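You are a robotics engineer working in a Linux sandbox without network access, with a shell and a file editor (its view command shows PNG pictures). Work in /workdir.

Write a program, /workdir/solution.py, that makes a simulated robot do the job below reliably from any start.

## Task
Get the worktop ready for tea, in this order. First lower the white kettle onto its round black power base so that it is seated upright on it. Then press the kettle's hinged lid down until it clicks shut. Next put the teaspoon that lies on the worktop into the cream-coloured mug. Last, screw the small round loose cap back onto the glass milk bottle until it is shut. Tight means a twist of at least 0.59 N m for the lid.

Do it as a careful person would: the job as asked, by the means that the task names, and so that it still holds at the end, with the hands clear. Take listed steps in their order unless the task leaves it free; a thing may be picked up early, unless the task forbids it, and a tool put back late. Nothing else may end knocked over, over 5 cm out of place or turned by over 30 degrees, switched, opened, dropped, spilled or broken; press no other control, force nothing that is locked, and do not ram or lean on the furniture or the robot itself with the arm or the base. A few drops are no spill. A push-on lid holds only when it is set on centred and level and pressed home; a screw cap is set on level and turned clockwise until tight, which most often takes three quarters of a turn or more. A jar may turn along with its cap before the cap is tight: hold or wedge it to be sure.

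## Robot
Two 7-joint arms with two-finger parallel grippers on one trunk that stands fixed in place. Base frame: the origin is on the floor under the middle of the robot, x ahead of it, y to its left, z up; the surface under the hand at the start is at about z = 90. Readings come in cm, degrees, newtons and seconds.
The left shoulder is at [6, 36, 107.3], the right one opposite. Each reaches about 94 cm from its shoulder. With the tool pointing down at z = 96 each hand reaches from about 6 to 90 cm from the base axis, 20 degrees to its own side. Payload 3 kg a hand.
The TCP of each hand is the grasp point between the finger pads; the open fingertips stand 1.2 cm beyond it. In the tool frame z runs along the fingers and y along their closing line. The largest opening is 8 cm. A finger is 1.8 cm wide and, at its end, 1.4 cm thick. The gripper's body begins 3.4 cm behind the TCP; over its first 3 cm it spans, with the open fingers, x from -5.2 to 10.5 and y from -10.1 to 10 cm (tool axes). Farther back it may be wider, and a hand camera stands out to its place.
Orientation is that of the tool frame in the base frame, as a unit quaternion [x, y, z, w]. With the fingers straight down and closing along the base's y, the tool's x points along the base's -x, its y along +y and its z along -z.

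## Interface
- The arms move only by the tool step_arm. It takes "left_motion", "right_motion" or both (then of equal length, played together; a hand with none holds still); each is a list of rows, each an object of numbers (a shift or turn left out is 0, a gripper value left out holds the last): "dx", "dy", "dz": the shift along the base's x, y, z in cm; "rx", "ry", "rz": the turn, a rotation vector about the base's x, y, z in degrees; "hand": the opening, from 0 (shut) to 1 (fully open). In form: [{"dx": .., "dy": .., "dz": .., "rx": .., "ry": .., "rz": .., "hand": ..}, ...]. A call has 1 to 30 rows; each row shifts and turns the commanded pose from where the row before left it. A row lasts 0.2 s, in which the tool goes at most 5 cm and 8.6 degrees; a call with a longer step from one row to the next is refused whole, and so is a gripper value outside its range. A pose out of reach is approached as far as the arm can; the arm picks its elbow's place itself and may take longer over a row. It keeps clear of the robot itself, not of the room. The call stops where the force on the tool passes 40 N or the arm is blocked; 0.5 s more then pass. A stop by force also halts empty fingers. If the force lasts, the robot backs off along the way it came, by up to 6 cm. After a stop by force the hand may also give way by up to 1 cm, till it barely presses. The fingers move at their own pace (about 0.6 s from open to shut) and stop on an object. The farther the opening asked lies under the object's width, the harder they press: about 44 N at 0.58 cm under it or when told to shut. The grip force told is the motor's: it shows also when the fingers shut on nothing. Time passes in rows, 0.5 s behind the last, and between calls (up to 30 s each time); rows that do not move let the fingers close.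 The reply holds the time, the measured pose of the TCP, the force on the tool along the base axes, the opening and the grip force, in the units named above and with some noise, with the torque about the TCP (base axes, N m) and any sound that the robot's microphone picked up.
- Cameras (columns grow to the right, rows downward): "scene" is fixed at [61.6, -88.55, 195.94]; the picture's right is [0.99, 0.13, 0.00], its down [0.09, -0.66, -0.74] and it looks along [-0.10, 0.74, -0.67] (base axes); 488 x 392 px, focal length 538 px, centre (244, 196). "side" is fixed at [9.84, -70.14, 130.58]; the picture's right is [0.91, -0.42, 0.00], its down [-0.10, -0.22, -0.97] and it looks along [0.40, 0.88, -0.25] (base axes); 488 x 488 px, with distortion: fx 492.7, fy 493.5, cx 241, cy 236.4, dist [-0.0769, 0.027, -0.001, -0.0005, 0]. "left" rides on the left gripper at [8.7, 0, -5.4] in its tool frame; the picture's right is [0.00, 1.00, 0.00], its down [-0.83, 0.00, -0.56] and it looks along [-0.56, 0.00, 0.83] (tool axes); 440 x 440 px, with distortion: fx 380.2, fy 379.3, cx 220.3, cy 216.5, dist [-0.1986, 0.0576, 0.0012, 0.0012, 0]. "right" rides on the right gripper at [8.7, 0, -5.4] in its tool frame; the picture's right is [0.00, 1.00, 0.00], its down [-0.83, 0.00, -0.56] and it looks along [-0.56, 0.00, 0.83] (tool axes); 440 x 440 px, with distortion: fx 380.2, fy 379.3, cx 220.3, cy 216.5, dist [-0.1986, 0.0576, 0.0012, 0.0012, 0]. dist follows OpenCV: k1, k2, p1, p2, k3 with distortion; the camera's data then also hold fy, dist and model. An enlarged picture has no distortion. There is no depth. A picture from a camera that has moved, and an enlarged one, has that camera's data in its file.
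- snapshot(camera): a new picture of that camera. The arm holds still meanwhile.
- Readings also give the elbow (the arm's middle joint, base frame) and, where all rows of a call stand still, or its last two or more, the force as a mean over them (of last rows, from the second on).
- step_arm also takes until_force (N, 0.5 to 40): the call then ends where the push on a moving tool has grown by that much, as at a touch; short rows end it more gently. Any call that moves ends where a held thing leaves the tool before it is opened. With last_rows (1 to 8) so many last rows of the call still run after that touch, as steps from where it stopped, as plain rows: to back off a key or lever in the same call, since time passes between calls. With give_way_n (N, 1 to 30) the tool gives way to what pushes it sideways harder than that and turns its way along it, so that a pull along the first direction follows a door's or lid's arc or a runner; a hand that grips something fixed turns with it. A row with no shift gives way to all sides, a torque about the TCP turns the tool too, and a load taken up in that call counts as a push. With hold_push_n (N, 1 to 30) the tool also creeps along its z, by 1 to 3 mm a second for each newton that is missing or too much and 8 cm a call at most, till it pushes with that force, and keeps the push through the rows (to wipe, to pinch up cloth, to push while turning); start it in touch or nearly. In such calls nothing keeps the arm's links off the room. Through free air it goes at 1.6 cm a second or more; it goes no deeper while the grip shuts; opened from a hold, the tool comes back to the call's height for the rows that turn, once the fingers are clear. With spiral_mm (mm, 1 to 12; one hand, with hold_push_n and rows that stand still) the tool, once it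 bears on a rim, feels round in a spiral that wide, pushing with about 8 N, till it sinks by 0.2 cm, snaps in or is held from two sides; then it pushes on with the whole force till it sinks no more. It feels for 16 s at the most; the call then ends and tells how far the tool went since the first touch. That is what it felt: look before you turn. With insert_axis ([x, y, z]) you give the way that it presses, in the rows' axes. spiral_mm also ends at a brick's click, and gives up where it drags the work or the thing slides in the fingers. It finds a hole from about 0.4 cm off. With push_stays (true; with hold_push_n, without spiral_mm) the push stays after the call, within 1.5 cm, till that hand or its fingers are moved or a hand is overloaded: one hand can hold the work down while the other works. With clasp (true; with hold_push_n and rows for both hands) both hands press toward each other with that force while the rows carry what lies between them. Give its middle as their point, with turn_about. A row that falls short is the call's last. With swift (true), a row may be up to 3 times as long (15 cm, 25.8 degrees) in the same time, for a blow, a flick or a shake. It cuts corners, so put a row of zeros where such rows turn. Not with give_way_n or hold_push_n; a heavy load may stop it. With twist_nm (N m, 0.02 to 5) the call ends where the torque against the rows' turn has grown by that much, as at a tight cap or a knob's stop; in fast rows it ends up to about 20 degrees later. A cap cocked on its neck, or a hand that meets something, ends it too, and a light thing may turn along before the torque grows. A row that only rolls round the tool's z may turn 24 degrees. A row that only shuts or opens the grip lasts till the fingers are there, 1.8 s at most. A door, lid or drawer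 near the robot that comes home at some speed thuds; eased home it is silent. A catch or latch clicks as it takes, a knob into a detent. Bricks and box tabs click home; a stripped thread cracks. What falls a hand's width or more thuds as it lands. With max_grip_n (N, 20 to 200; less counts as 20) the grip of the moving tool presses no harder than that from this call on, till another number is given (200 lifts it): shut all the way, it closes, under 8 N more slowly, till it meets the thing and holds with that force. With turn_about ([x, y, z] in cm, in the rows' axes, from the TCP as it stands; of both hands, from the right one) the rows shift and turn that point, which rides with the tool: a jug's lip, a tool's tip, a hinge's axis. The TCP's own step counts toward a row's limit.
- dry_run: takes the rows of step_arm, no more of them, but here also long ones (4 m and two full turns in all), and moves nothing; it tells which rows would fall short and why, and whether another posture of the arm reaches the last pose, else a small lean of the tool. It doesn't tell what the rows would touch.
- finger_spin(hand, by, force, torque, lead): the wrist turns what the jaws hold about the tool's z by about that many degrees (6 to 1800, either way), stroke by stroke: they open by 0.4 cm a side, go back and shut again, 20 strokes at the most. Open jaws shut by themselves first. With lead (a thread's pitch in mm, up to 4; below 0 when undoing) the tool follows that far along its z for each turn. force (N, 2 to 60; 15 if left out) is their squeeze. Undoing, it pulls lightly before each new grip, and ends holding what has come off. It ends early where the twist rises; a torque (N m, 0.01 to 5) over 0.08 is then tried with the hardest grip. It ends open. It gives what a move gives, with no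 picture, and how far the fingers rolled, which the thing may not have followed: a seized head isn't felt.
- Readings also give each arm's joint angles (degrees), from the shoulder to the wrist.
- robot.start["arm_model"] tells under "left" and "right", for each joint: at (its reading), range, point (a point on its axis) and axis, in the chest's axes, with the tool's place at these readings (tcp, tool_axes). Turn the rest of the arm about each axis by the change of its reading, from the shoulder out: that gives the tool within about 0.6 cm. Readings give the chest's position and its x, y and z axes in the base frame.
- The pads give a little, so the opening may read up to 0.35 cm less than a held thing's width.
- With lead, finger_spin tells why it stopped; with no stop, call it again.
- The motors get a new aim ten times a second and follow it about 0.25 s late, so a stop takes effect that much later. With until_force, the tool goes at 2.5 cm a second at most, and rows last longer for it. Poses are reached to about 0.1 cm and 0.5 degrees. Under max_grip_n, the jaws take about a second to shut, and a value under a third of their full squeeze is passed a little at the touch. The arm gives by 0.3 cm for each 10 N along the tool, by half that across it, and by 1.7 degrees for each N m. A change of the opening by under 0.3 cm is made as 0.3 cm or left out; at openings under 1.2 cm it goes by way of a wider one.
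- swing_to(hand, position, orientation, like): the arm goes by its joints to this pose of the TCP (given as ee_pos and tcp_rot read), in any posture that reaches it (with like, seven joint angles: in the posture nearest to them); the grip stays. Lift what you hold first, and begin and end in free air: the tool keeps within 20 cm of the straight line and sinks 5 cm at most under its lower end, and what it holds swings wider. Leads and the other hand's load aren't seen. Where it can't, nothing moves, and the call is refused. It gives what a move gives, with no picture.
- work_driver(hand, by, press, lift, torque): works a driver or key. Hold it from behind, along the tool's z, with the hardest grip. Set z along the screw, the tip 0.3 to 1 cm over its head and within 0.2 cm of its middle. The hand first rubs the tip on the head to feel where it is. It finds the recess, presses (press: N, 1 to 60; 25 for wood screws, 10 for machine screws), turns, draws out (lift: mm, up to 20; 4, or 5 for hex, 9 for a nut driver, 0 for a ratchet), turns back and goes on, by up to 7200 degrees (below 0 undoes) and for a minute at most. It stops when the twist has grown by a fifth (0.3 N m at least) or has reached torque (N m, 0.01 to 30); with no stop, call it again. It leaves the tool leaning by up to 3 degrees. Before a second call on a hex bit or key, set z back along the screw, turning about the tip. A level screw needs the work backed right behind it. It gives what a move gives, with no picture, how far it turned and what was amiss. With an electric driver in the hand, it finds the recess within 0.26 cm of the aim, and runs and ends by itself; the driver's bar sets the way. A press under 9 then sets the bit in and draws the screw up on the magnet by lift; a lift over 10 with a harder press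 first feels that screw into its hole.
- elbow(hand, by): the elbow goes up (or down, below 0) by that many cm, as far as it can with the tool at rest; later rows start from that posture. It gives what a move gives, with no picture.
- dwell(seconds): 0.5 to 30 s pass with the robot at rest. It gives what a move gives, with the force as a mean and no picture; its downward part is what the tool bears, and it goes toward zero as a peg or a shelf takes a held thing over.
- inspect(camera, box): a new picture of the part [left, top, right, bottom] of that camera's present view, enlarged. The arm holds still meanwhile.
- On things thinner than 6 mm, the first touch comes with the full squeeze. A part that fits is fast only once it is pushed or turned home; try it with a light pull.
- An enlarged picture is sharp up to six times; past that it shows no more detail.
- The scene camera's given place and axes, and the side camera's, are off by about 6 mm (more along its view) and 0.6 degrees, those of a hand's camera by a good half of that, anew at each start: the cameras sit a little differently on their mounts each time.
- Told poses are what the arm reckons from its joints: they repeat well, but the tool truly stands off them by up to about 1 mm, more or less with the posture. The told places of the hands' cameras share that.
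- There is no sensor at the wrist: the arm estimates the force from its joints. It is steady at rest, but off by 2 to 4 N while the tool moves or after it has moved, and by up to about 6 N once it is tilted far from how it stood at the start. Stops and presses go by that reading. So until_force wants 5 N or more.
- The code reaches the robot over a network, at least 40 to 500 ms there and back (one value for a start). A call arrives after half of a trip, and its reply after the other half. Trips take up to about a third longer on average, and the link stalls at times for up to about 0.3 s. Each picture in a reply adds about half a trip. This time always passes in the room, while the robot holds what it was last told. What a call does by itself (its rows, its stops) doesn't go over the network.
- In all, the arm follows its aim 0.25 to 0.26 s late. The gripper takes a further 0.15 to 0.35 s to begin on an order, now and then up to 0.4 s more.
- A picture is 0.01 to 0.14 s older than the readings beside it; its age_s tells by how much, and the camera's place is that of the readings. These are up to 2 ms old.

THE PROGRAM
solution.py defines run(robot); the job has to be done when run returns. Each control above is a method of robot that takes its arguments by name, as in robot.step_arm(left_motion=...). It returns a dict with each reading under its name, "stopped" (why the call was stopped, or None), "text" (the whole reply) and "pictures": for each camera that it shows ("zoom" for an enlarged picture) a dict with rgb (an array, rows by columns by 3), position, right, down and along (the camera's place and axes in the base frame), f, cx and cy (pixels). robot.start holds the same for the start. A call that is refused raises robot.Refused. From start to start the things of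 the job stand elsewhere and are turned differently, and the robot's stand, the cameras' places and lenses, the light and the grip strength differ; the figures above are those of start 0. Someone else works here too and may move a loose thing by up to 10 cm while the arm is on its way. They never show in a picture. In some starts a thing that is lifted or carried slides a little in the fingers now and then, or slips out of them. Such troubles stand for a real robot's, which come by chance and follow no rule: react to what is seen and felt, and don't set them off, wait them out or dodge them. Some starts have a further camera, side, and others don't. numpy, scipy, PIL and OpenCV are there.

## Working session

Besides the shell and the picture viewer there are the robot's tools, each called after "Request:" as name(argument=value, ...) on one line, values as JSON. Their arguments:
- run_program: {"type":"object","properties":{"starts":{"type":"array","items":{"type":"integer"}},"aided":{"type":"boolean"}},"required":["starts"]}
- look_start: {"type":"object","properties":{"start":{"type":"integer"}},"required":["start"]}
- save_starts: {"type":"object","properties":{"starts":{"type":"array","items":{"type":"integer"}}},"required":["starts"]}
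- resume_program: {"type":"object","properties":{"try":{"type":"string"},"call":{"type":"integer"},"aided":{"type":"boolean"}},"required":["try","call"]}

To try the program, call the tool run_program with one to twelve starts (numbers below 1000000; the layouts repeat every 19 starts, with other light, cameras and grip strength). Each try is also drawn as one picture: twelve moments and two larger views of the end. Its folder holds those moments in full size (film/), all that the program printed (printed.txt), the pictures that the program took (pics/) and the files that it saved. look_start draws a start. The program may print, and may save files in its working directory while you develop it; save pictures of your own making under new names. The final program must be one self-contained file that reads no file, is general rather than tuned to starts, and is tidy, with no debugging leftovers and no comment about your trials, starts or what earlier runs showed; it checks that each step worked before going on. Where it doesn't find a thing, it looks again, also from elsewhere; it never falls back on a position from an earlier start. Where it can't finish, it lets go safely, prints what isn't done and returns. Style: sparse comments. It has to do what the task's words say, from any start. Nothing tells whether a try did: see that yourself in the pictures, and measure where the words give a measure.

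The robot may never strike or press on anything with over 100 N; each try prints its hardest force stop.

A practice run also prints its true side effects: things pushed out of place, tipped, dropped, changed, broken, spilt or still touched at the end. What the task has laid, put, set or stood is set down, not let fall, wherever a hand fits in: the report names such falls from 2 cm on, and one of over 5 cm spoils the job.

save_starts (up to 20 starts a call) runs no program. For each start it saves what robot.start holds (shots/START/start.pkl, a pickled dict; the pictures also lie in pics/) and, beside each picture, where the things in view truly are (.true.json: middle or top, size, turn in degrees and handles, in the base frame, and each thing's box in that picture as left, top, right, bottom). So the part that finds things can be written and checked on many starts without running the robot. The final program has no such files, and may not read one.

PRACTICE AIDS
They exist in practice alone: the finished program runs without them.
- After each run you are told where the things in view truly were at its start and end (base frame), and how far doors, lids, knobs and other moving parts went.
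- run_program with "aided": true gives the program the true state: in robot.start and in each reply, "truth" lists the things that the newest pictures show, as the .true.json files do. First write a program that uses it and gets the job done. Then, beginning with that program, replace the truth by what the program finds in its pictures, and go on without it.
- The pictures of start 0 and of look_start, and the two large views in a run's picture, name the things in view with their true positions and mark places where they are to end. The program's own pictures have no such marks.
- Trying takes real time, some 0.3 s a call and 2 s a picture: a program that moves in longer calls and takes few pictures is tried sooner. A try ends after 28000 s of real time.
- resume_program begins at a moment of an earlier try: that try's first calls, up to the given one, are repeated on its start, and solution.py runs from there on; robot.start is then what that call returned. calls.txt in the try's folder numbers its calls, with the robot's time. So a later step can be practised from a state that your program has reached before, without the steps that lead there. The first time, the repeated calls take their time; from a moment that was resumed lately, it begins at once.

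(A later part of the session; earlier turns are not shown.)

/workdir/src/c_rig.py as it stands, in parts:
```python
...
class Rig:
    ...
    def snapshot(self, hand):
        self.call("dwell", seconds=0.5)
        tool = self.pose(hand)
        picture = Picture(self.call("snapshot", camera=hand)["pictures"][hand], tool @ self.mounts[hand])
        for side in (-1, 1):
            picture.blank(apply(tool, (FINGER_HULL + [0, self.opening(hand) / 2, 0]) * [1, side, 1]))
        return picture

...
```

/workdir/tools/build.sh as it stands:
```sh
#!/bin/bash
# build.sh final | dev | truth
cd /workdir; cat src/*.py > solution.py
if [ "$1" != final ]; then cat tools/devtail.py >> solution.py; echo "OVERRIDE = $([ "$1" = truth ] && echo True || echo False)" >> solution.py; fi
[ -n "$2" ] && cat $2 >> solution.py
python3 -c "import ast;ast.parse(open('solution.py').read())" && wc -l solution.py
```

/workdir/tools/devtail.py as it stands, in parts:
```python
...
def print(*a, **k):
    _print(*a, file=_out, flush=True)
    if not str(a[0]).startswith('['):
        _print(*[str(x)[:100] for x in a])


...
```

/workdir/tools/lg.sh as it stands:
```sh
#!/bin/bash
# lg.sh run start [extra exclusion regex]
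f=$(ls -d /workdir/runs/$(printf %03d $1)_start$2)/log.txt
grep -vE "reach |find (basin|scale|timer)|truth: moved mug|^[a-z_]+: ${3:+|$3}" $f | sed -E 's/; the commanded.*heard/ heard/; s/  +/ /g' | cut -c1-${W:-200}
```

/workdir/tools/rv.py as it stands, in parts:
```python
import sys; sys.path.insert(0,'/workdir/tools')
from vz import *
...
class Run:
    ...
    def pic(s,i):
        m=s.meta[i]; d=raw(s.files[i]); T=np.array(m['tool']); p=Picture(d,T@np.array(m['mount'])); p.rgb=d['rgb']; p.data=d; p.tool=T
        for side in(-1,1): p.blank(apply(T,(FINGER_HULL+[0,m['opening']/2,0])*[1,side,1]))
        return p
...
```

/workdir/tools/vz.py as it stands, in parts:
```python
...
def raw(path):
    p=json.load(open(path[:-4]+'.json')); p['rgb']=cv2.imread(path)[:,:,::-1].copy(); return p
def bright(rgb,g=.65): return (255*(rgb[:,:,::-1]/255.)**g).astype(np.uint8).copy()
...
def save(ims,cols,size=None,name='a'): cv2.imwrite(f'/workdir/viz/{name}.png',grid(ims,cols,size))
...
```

```bash
cd /workdir; W=200 tools/lg.sh 26 16 "find (kettle|base|bottle|cap|mug)|surveyed|moved (kettle|glass|lid)" | sed -n '/put_spoon/,$p' | head -32;  W=200 tools/lg.sh 26 17 "find (kettle|base|bottle|cap|mug)|surveyed|moved (kettle|glass|lid)" | sed -n '/put_spoon/,/cap_bottle/p' | head -32; W=200 tools/lg.sh 26 14 "find (kettle|base|bottle|cap|mug)|surveyed|moved (kettle|glass|lid)" | sed -n '/put_spoon/,/cap_bottle/p' | head -32
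cat > exp/pp.py <<'E'
import sys; sys.path.insert(0,'/workdir/tools')
from rv import *
ims=[]
for a in sys.argv[2:]:
    r,s,i=map(int,a.split(',')); R=Run(r,s); p=R.pic(i-1); im=bright(p.rgb); cv2.putText(im,'%s %s %.2f'%(a,R.meta[i-1]['tag'],R.meta[i-1]['opening']),(4,16),0,0.55,(0,255,255),1); ims.append(im)
save(ims,int(sys.argv[1]))
E
python3 exp/pp.py 4 26,16,28 26,16,29 26,16,41 26,16,42 26,17,21 26,17,22 26,17,23 26,17,24 26,14,26 26,14,27 26,14,34 26,14,35
```

```text
[104.9 #63 p13] ===== put_spoon
[122.4 #80 p18] find spoon 0.50 err [-0.34 -0.03 0. ] yaw 0.5 tilt 0
[143.0 #90 p20] find spoon 0.47 err [-0.24 -0.01 0. ] yaw 0.5 tilt 0
[159.1 #97 p21] confirm spoon 0.43 err [-0.06 -0.08 0. ] yaw 0.7 tilt 0
[165.9 #99 p21] set_down left -0.05 [2.1, -2.1, 2.2] [0.23, 0.2, 0.09] 3.0
[168.2 #101 p21] grip left 0.69 43.0 [ 38.82 -10.47 91.64]
[170.9 #102 p21] step_arm stopped: stopped in row 5 (left hand): the held thing left the tool heard: None
[175.4 #104 p21] TROUBLE the spoon does not come free
[175.4 #104 p21] ===== put_spoon
[194.4 #121 p26] find spoon 0.30 err [-0.28 -0.19 0.1 ] yaw 0.5 tilt 5
[214.5 #131 p28] find spoon 0.50 err [-0.09 -0.2 0.1 ] yaw -0.1 tilt 5
[231.7 #138 p29] confirm spoon 0.47 err [-0.09 -0.11 0.1 ] yaw 0.7 tilt 5
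[238.4 #140 p29] set_down left -0.04 [0.0, -0.4, 2.0] [0.05, -0.02, 0.11] 3.0
[241.1 #142 p29] grip left 0.78 43.0 [ 36.47 -10.79 91.66]
[248.1 #144 p29] swing_to stopped: stopped (left hand): the held thing left the tool heard: None
[250.4 #146 p29] TROUBLE the left arm left its way: stopped (left hand): the held thing left the tool; the commanded pose is now the measured one
[250.4 #146 p29] ===== put_spoon
[270.0 #163 p34] find spoon 0.22 err [ 1.85 -4.26 7. ] yaw 68.5 tilt 42 XXX
[290.9 #178 p39] find spoon 0.28 err [ 1.91 -4.64 7. ] yaw 73.6 tilt 42 XXX
[309.9 #188 p41] find spoon 0.21 err [1.51 5.61 7. ] yaw -86.5 tilt 42 XXX
[313.2 #191 p42] find spoon 0.22 err [ 1.86 -3.75 7. ] yaw 71.4 tilt 42 XXX
[316.9 #194 p43] find spoon 0.20 err [ 1.64 -3.58 7. ] yaw 73.3 tilt 42 XXX
[316.9 #194 p43] TROUBLE the spoon is no longer where it was
[316.9 #194 p43] ===== put_spoon
[334.8 #211 p48] find spoon 0.16 err [ 1.66 -3.42 7. ] yaw 63.4 tilt 42 XXX
[356.5 #226 p53] find spoon 0.20 err [51.96 28.48 7. ] yaw 83.8 tilt 42 XXX
[380.8 #242 p58] find spoon 0.19 err [51.99 28.53 7. ] yaw 83.8 tilt 42 XXX
[396.2 #250 p60] spoon_in_mug 0.06
[399.6 #253 p61] spoon_in_mug 0.05
[402.8 #256 p62] spoon_in_mug 0.05
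[402.8 #256 p62] TROUBLE the spoon is not in the mug
[402.8 #256 p62] ===== put_spoon
[155.6 #74 p13] ===== put_spoon
[183.0 #91 p18] find spoon 0.39 err [-0.42 0.35 0. ] yaw 0.6 tilt 0
[207.9 #101 p20] find spoon 0.45 err [-0.35 -0.05 0. ] yaw -0.8 tilt 0
[224.8 #107 p21] confirm spoon 0.36 err [-0.08 0. 0. ] yaw 0.2 tilt 0
[232.9 #109 p21] set_down left -0.02 [-0.3, 0.8, 1.2] [-0.1, 0.01, 0.15] 3.01
[236.3 #111 p21] grip left 0.43 41.2 [ 42.41 -10.03 91.67]
[249.0 #117 p22] spoon_in_hand 0.24 rolled False pitch 54 shift [-1. 0. 0.] centre [ 42.22 1.39 109.81] ([43.9, 3.0, 113.3], 73)
[256.0 #122 p23] spoon_in_hand 0.20 rolled False pitch 4 shift [0.4 0. 0. ] centre [ 45.01 4.76 109.92] ([44.5, 4.6, 113.6], 28)
[261.0 #126 p24] spoon_in_hand 0.25 rolled False pitch 4 shift [-1.4 0. 0. ] centre [ 45.2 4.79 108.13] ([44.6, 4.7, 113.1], 24)
[266.1 #130 p25] spoon_in_hand 0.14 rolled False pitch 2 shift [0.2 0. 0. ] centre [ 44.93 4.77 109.62] ([44.0, 4.7, 114.3], 19)
[281.2 #134 p25] step_arm stopped: stopped in row 20 (left hand): the force on the tool changed by as much as was asked heard: None
[288.6 #136 p25] TROUBLE the spoon does not sit well in the fingers
[288.6 #136 p25] ===== put_spoon
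[313.1 #152 p30] find spoon 0.48 err [-0.59 0.01 0.1 ] yaw -2.1 tilt 5
[339.7 #163 p32] find spoon 0.49 err [-0.41 -0.07 0.1 ] yaw -1.0 tilt 5
[359.7 #170 p33] confirm spoon 0.47 err [0.21 0.02 0.1 ] yaw 1.3 tilt 5
[368.6 #172 p33] set_down left 0.01 [0.3, 2.4, 1.2] [-0.29, 0.0, 0.2] 3.01
[371.9 #174 p33] grip left 0.68 40.8 [ 39.4 -13.38 91.64]
[385.7 #181 p34] spoon_in_hand 0.38 rolled False pitch 4 shift [0.2 0. 0. ] centre [ 44.74 4.66 109.4 ] ([44.6, 4.5, 109.3], 72)
[393.5 #184 p35] spoon_in_hand -0.04 rolled False pitch 2 shift [-0.2 0. 0. ] centre [44.38 4.36 98.25] ([44.0, 4.1, 98.3], 72)
[396.8 #185 p35] set_down left 0.40 [1.1, -0.4, 2.4] [0.14, -0.36, -0.23] 0.68
[405.4 #190 p36] spoon_in_mug 0.35
[409.5 #193 p37] spoon_in_mug 0.15
[413.2 #196 p38] spoon_in_mug 0.30
[413.2 #196 p38] TROUBLE the spoon is not in the mug
[413.2 #196 p38] ===== put_spoon
[439.0 #212 p43] find spoon 0.12 err [18.45 52.84 -0.4 ] yaw -35.7 tilt 69 XXX
[466.9 #227 p48] find spoon 0.11 err [60.35 23.84 -0.4 ] yaw 72.0 tilt 69 XXX
[494.0 #242 p53] find spoon 0.12 err [60.36 23.43 -0.4 ] yaw 71.8 tilt 69 XXX
[515.2 #250 p55] spoon_in_mug 0.46
[515.2 #250 p55] ===== cap_bottle
[176.5 #91 p16] ===== put_spoon
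[199.1 #108 p21] find spoon 0.39 err [-0.1 -0.1 0. ] yaw -0.3 tilt 0
[221.4 #118 p23] find spoon 0.37 err [ 0.1 -0.04 0. ] yaw -1.0 tilt 0
[227.0 #120 p23] carry spoon right from [57.7 -2.34 90. ] yaw [-153. -178.] to [ 47.37 -39.06 90. ] lift 1.3 3.7 open 4.0
[235.9 #125 p24] confirm spoon 0.48 err [ 0.1 -0.04 0. ] yaw -1.0 tilt 0
[240.2 #128 p25] confirm spoon 0.45 err [ 0.09 -0.01 0. ] yaw -1.0 tilt 0
[244.7 #130 p25] grip right 0.21 37.0 [57.99 -2.22 91.59]
[263.2 #140 p25] set_down right -0.03 [-1.2, -0.1, 0.3] [0.1, -0.1, -0.04] 0.2
[267.7 #142 p25] legs 13:3.0/0.21/87 20:0.6/0.21/87 38:-0.4/0.21/88 37:1.4/0.21/87 37:2.1/0.21/87 13:-0.6/0.21/87 13:0.9/0.21/87 13:1.9/0.21/88 13:2.0/0.21/87
[270.8 #145 p26] find spoon 0.39 err [ 0.18 -0. 0.3 ] yaw 1.6 tilt 13
[280.8 #150 p27] confirm spoon 0.45 err [ 0.14 -0.04 0.3 ] yaw 1.4 tilt 13
[288.0 #152 p27] set_down right -0.02 [-3.8, -0.4, 0.4] [0.02, -0.31, 0.18] 3.0
[290.5 #154 p27] grip right 0.0 29.1 [ 50.13 -37.32 91.59]
[297.2 #156 p27] TROUBLE the right hand does not hold the spoon
[297.2 #156 p27] ===== put_spoon
[317.1 #172 p32] find spoon 0.41 err [ 0.04 -0.01 0. ] yaw 0.7 tilt 0
[337.4 #181 p34] find spoon 0.49 err [0.02 0.04 0. ] yaw 0.5 tilt 0
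[346.7 #186 p35] confirm spoon 0.48 err [0.04 0.05 0. ] yaw 0.3 tilt 0
[353.6 #188 p35] set_down right -0.05 [-0.4, -1.1, 2.4] [0.15, 0.07, 0.11] 3.0
[356.3 #190 p35] grip right 0.69 37.0 [ 50.99 -43.57 91.44]
[371.4 #197 p36] spoon_in_hand 0.34 rolled False pitch 0 shift [0. 0. 0.] centre [ 55.9 9. 109.33] ([55.9, 8.9, 109.2], 77)
[377.8 #200 p37] spoon_in_hand -0.02 rolled False pitch 6 shift [-0.2 0. 0. ] centre [55.84 8.57 98.68] ([55.9, 8.9, 98.8], 77)
[380.7 #201 p37] set_down right 0.16 [-2.4, -1.5, -1.1] [0.64, 0.14, -0.34] 0.69
[397.3 #211 p38] spoon_in_mug 0.70
[397.3 #211 p38] ===== cap_bottle
```

View /workdir/viz/a.png

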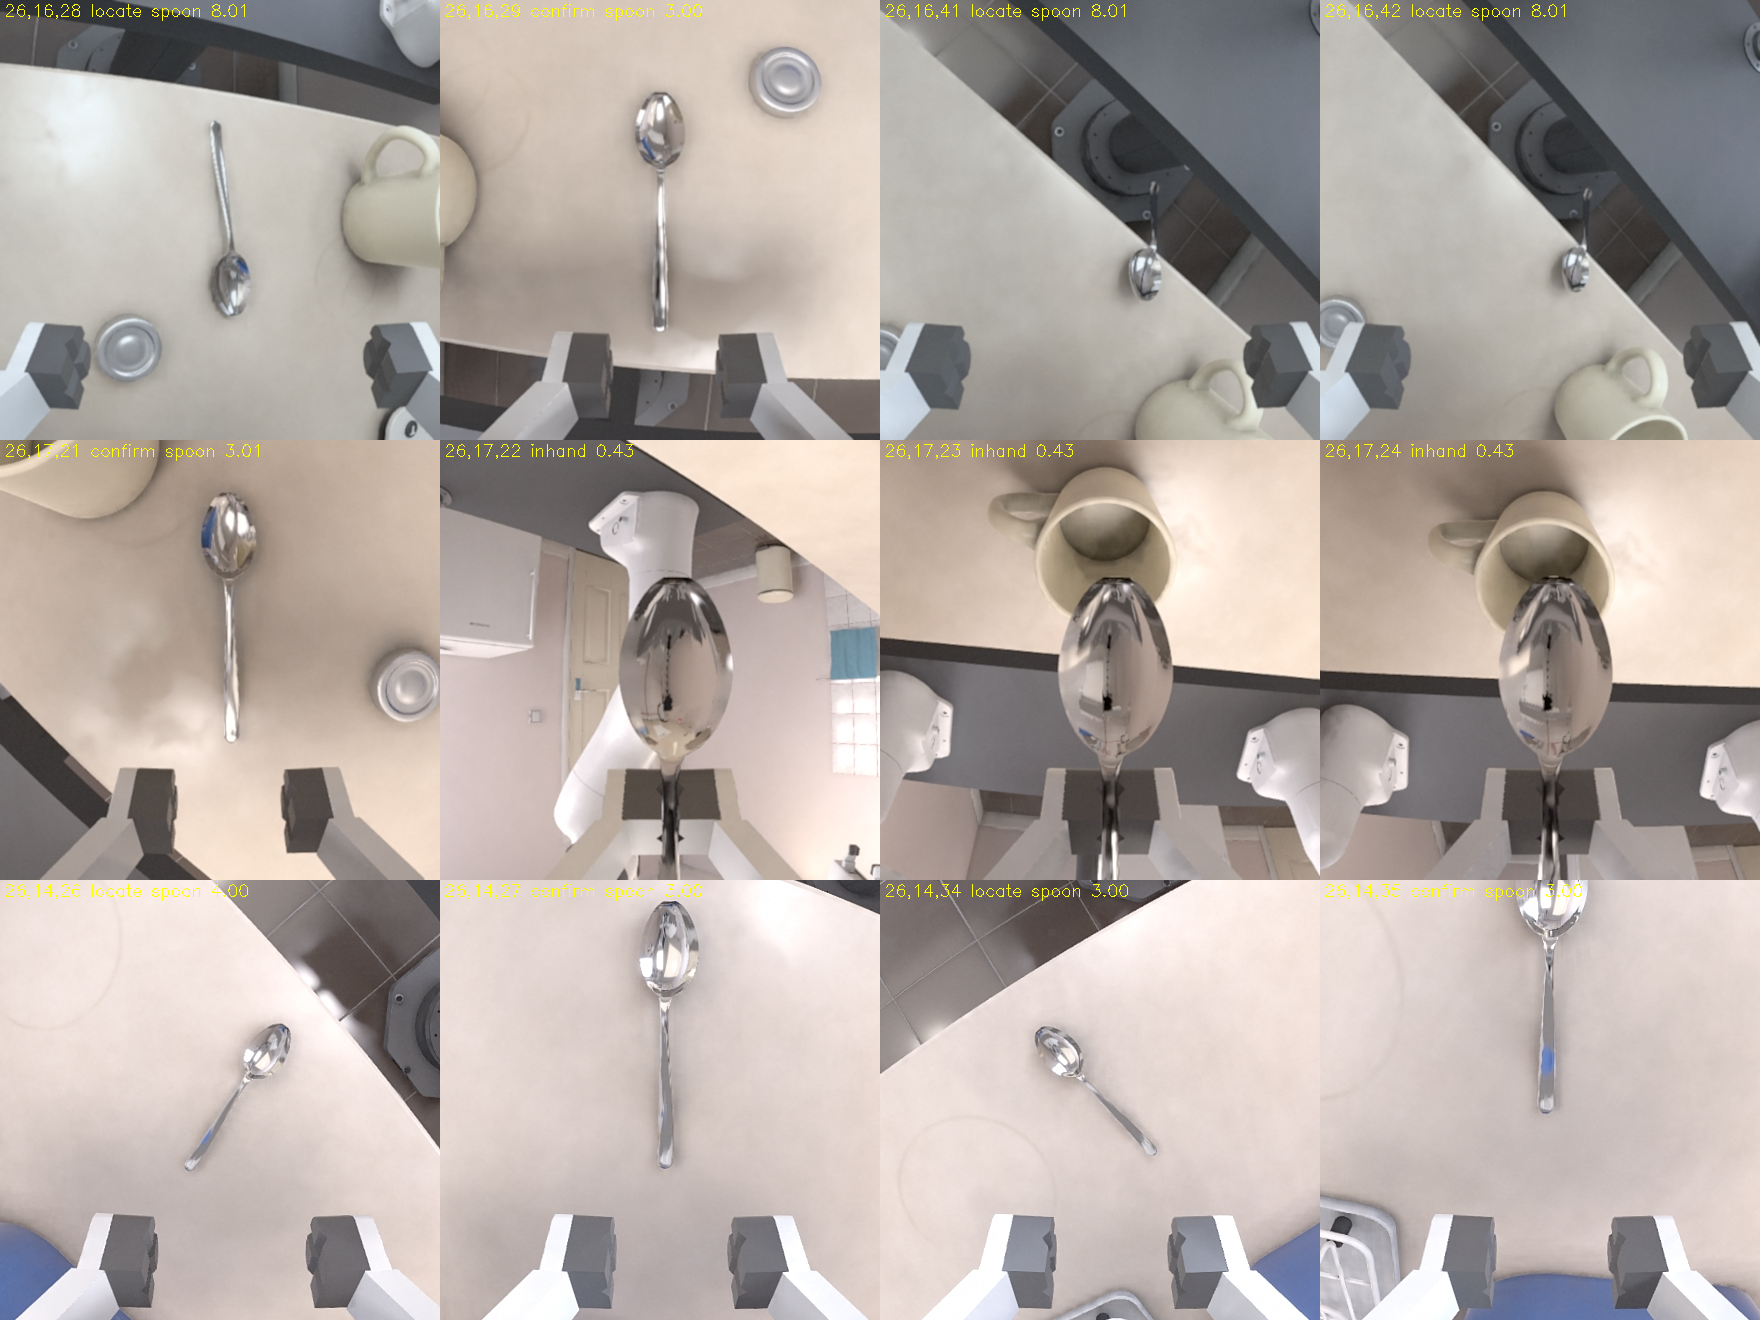

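```bash
cd /workdir; cat > solution.py <<'E'
def run(robot):
    r = robot.snapshot(camera="left")
    print(r["left_ee_pos"], r["left_tcp_rot"], r["left_gripper_width"], r["left_force"], r["left_wrist_torque"])
    print([t for t in r["truth"] if t["name"] == "kettle"])
    robot.snapshot(camera="scene")
    robot.inspect(camera="scene", box=[170, 60, 330, 220])
E
```

```text
(no output)
```

Request:
resume_program(try="026_start18", call=114, aided=true)

```text
start 18: the program crashed; ended at 249 s after 1 calls; force stops 0; side effects: kettle tipped; kettle is still touched; picture: runs/027_start18/film.png
truly, at the start (base frame, cm): kettle middle [49.7, 35.3, 99.8], turned -90.0 degrees; kettle base top [95.4, 52.1, 91.7], turned 37.0 degrees; kettle lid middle [49.8, 33.2, 115.6], turned to 81.8 degrees (shut 0.0, open 82.0); teaspoon middle [72.3, 2.1, 90.7], turned 45.0 degrees; mug middle [64.9, 36.1, 94.7], turned 97.0 degrees; glass milk bottle middle [45.1, 8.0, 99.4], turned 86.0 degrees; lid middle [55.0, -12.0, 90.6], turned -90.0 degrees; kettle switch middle [40.1, 32.9, 92.2], turned to 0.0 degrees (shut 0.0, open 14.0)
truly, at the end (base frame, cm): kettle middle [49.5, 31.2, 108.1], turned -83.0 degrees; kettle base top [95.9, 51.1, 91.7], turned 40.0 degrees; kettle lid middle [46.9, 39.5, 113.8], turned to -0.0 degrees (shut 0.0, open 82.0); teaspoon middle [72.3, 2.1, 90.7], turned 45.0 degrees; mug middle [64.9, 36.1, 94.7], turned 97.0 degrees; glass milk bottle middle [45.1, 8.0, 99.4], turned 86.0 degrees; kettle switch middle [42.2, 22.5, 102.8], turned to -0.0 degrees (shut 0.0, open 14.0); kitchen scale tare button middle [66.9, 14.5, 91.9], slid to -0.0 (shut 0.0, open 0.2); dial middle [69.0, 53.0, 94.8],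 turned to 0.0 degrees (shut 0.0, open 355.0); kitchen scale middle [75.5, 20.0, 90.9], turned -90.0 degrees; kitchen timer middle [69.0, 53.0, 91.7], turned -75.0 degrees
truly, parts that move: kettle lid turns from 0 (shut) to 82 (open) degrees: 81.8 at the start, -0 to 81.9 on the way, -0 at the end; kettle switch turns from 0 (shut) to 14 (open) degrees: 0 at the start, 0 to 0 on the way, -0 at the end; dial turns from 0 (shut) to 355 (open) degrees: 0 at the start, 0 to 0 on the way, 0 at the end; kitchen scale tare button slides from 0 (shut) to 2 (open) mm: -0 at the start, -0 to -0 on the way, -0 at the end
Traceback (most recent call last):
  File "solution.py", line 3, in run
    print(r["left_ee_pos"], r["left_tcp_rot"], r["left_gripper_width"], r["left_force"], r["left_wrist_torque"])
          ~^^^^^^^^^^^^^^^
KeyError: 'left_ee_pos'
```

Request:
resume_program(try="026_start18", call=113, aided=true)

```text
start 18: the program crashed; ended at 247 s after 1 calls; force stops 0; side effects: kettle is still touched; picture: runs/028_start18/film.png
truly, at the start (base frame, cm): kettle middle [49.7, 35.3, 99.8], turned -90.0 degrees; kettle base top [95.4, 52.1, 91.7], turned 37.0 degrees; kettle lid middle [49.8, 33.2, 115.6], turned to 81.8 degrees (shut 0.0, open 82.0); teaspoon middle [72.3, 2.1, 90.7], turned 45.0 degrees; mug middle [64.9, 36.1, 94.7], turned 97.0 degrees; glass milk bottle middle [45.1, 8.0, 99.4], turned 86.0 degrees; lid middle [55.0, -12.0, 90.6], turned -90.0 degrees; kettle switch middle [40.1, 32.9, 92.2], turned to 0.0 degrees (shut 0.0, open 14.0)
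truly, at the end (base frame, cm): kettle middle [48.8, 35.5, 99.8], turned -86.0 degrees; kettle base top [95.9, 51.1, 91.7], turned 40.0 degrees; kettle lid middle [49.1, 33.3, 115.6], turned to 81.8 degrees (shut 0.0, open 82.0); teaspoon middle [72.3, 2.1, 90.7], turned 45.0 degrees; mug middle [64.9, 36.1, 94.7], turned 97.0 degrees; glass milk bottle middle [45.1, 8.0, 99.4], turned 86.0 degrees; kettle switch middle [39.4, 32.4, 92.2], turned to 0.0 degrees (shut 0.0, open 14.0); kitchen scale tare button middle [66.9, 14.5, 91.9], slid to -0.0 (shut 0.0, open 0.2); kitchen scale middle [75.5, 20.0, 90.9], turned -90.0 degrees; dial middle [69.0, 53.0, 94.8], turned to 0.0 degrees (shut 0.0, open 355.0); kitchen timer middle [69.0, 53.0, 91.7], turned -75.0 degrees
truly, parts that move: kettle lid turns from 0 (shut) to 82 (open) degrees: 81.8 at the start, 81.8 to 81.9 on the way, 81.8 at the end; kettle switch turns from 0 (shut) to 14 (open) degrees: 0 at the start, 0 to 0 on the way, 0 at the end; dial turns from 0 (shut) to 355 (open) degrees: 0 at the start, 0 to 0 on the way, 0 at the end; kitchen scale tare button slides from 0 (shut) to 2 (open) mm: -0 at the start, -0 to -0 on the way, -0 at the end
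Traceback (most recent call last):
  File "solution.py", line 3, in run
    print(r["left_ee_pos"], r["left_tcp_rot"], r["left_gripper_width"], r["left_force"], r["left_wrist_torque"])
          ~^^^^^^^^^^^^^^^
KeyError: 'left_ee_pos'
```

Request:
resume_program(try="026_start13", call=37, aided=true)

```text
start 13: the program crashed; ended at 79 s after 1 calls; force stops 0; side effects: kettle is still touched; picture: runs/029_start13/film.png
truly, at the start (base frame, cm): kettle middle [52.4, 41.2, 99.8], turned -62.0 degrees; kettle base top [92.6, 44.6, 91.7], turned 120.0 degrees; kettle lid middle [53.4, 39.3, 115.6], turned to 81.8 degrees (shut 0.0, open 82.0); teaspoon middle [48.8, -25.5, 90.7], turned 142.0 degrees; mug middle [59.3, 8.7, 94.7], turned -114.0 degrees; glass milk bottle middle [82.8, 0.5, 99.4], turned -81.0 degrees; kettle switch middle [44.9, 34.6, 92.2], turned to 0.0 degrees (shut 0.0, open 14.0)
truly, at the end (base frame, cm): kettle middle [52.4, 41.2, 99.9], turned -62.0 degrees; kettle base top [92.6, 44.6, 91.7], turned 120.0 degrees; kettle lid middle [53.4, 39.4, 115.7], turned to 81.9 degrees (shut 0.0, open 82.0); teaspoon middle [48.8, -25.5, 90.7], turned 142.0 degrees; mug middle [59.3, 8.7, 94.7], turned -114.0 degrees; glass milk bottle middle [82.8, 0.5, 99.4], turned -81.0 degrees; kettle switch middle [45.0, 34.5, 92.3], turned to 0.0 degrees (shut 0.0, open 14.0); dial middle [74.0, 48.0, 94.8], turned to 0.0 degrees (shut 0.0, open 355.0); kitchen timer middle [74.0, 48.0, 91.7], turned -75.0 degrees; kitchen scale middle [80.5, 15.0, 90.9], turned -90.0 degrees; kettle base middle [92.6, 44.6, 91.1], turned 140.0 degrees
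truly, parts that move: kettle lid turns from 0 (shut) to 82 (open) degrees: 81.8 at the start, 81.8 to 81.9 on the way, 81.9 at the end; kettle switch turns from 0 (shut) to 14 (open) degrees: 0 at the start, 0 to 0 on the way, 0 at the end; dial turns from 0 (shut) to 355 (open) degrees: 0 at the start, 0 to 0 on the way, 0 at the end; kitchen scale tare button slides from 0 (shut) to 2 (open) mm: -0 at the start, -0 to -0 on the way, -0 at the end
Traceback (most recent call last):
  File "solution.py", line 3, in run
    print(r["left_ee_pos"], r["left_tcp_rot"], r["left_gripper_width"], r["left_force"], r["left_wrist_torque"])
          ~^^^^^^^^^^^^^^^
KeyError: 'left_ee_pos'
```

Request:
resume_program(try="026_start13", call=39, aided=true)

```text
start 13: the program crashed; ended at 83 s after 1 calls; force stops 0; side effects: kettle is still touched; picture: runs/030_start13/film.png
truly, at the start (base frame, cm): kettle middle [52.4, 41.2, 99.8], turned -62.0 degrees; kettle base top [92.6, 44.6, 91.7], turned 120.0 degrees; kettle lid middle [53.4, 39.3, 115.6], turned to 81.8 degrees (shut 0.0, open 82.0); teaspoon middle [48.8, -25.5, 90.7], turned 142.0 degrees; mug middle [59.3, 8.7, 94.7], turned -114.0 degrees; glass milk bottle middle [82.8, 0.5, 99.4], turned -81.0 degrees; kettle switch middle [44.9, 34.6, 92.2], turned to 0.0 degrees (shut 0.0, open 14.0)
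truly, at the end (base frame, cm): kettle middle [56.8, 37.8, 101.1], turned -65.0 degrees; kettle base top [92.6, 44.6, 91.7], turned 120.0 degrees; kettle lid middle [57.4, 36.4, 117.0], turned to 81.8 degrees (shut 0.0, open 82.0); teaspoon middle [48.8, -25.5, 90.7], turned 142.0 degrees; mug middle [59.3, 8.7, 94.7], turned -114.0 degrees; glass milk bottle middle [82.8, 0.5, 99.4], turned -81.0 degrees; kettle switch middle [49.2, 31.4, 93.5], turned to 0.0 degrees (shut 0.0, open 14.0); dial middle [74.0, 48.0, 94.8], turned to 0.0 degrees (shut 0.0, open 355.0); kitchen timer middle [74.0, 48.0, 91.7], turned -75.0 degrees; kitchen scale middle [80.5, 15.0, 90.9], turned -90.0 degrees; kettle base middle [92.6, 44.6, 91.1], turned 140.0 degrees; kettle base cord middle [98.3, 30.3, 96.5]
truly, parts that move: kettle lid turns from 0 (shut) to 82 (open) degrees: 81.8 at the start, 81.8 to 81.9 on the way, 81.8 at the end; kettle switch turns from 0 (shut) to 14 (open) degrees: 0 at the start, 0 to 0 on the way, 0 at the end; dial turns from 0 (shut) to 355 (open) degrees: 0 at the start, 0 to 0 on the way, 0 at the end
Traceback (most recent call last):
  File "solution.py", line 3, in run
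    print(r["left_ee_pos"], r["left_tcp_rot"], r["left_gripper_width"], r["left_force"], r["left_wrist_torque"])
          ~^^^^^^^^^^^^^^^
KeyError: 'left_ee_pos'
```

```bash
cd /workdir; tools/build.sh dev; ls runs/027_start18/pics runs/029_start13/pics; python3 - <<'E'
import sys; sys.path.insert(0,'/workdir/tools')
from rv import *
ims=[]
for d in ('028_start18','027_start18','029_start13','030_start13'):
    f=sorted(glob.glob(f'runs/{d}/pics/*left.png'))[-1]; im=bright(raw(f)['rgb']); cv2.putText(im,d,(4,16),0,0.55,(0,255,255),1); ims.append(im)
for r,s,i in ((26,18,20),(26,13,11),(26,17,11),(26,11,10)):
    im=bright(Run(r,s).pic(i-1).rgb); cv2.putText(im,str((r,s,i)),(4,16),0,0.55,(0,255,255),1); ims.append(im)
save(ims,4)
E
```

```text
1984 solution.py
runs/027_start18/pics:
144_left.json
144_left.png

runs/029_start13/pics:
050_left.json
050_left.png
```

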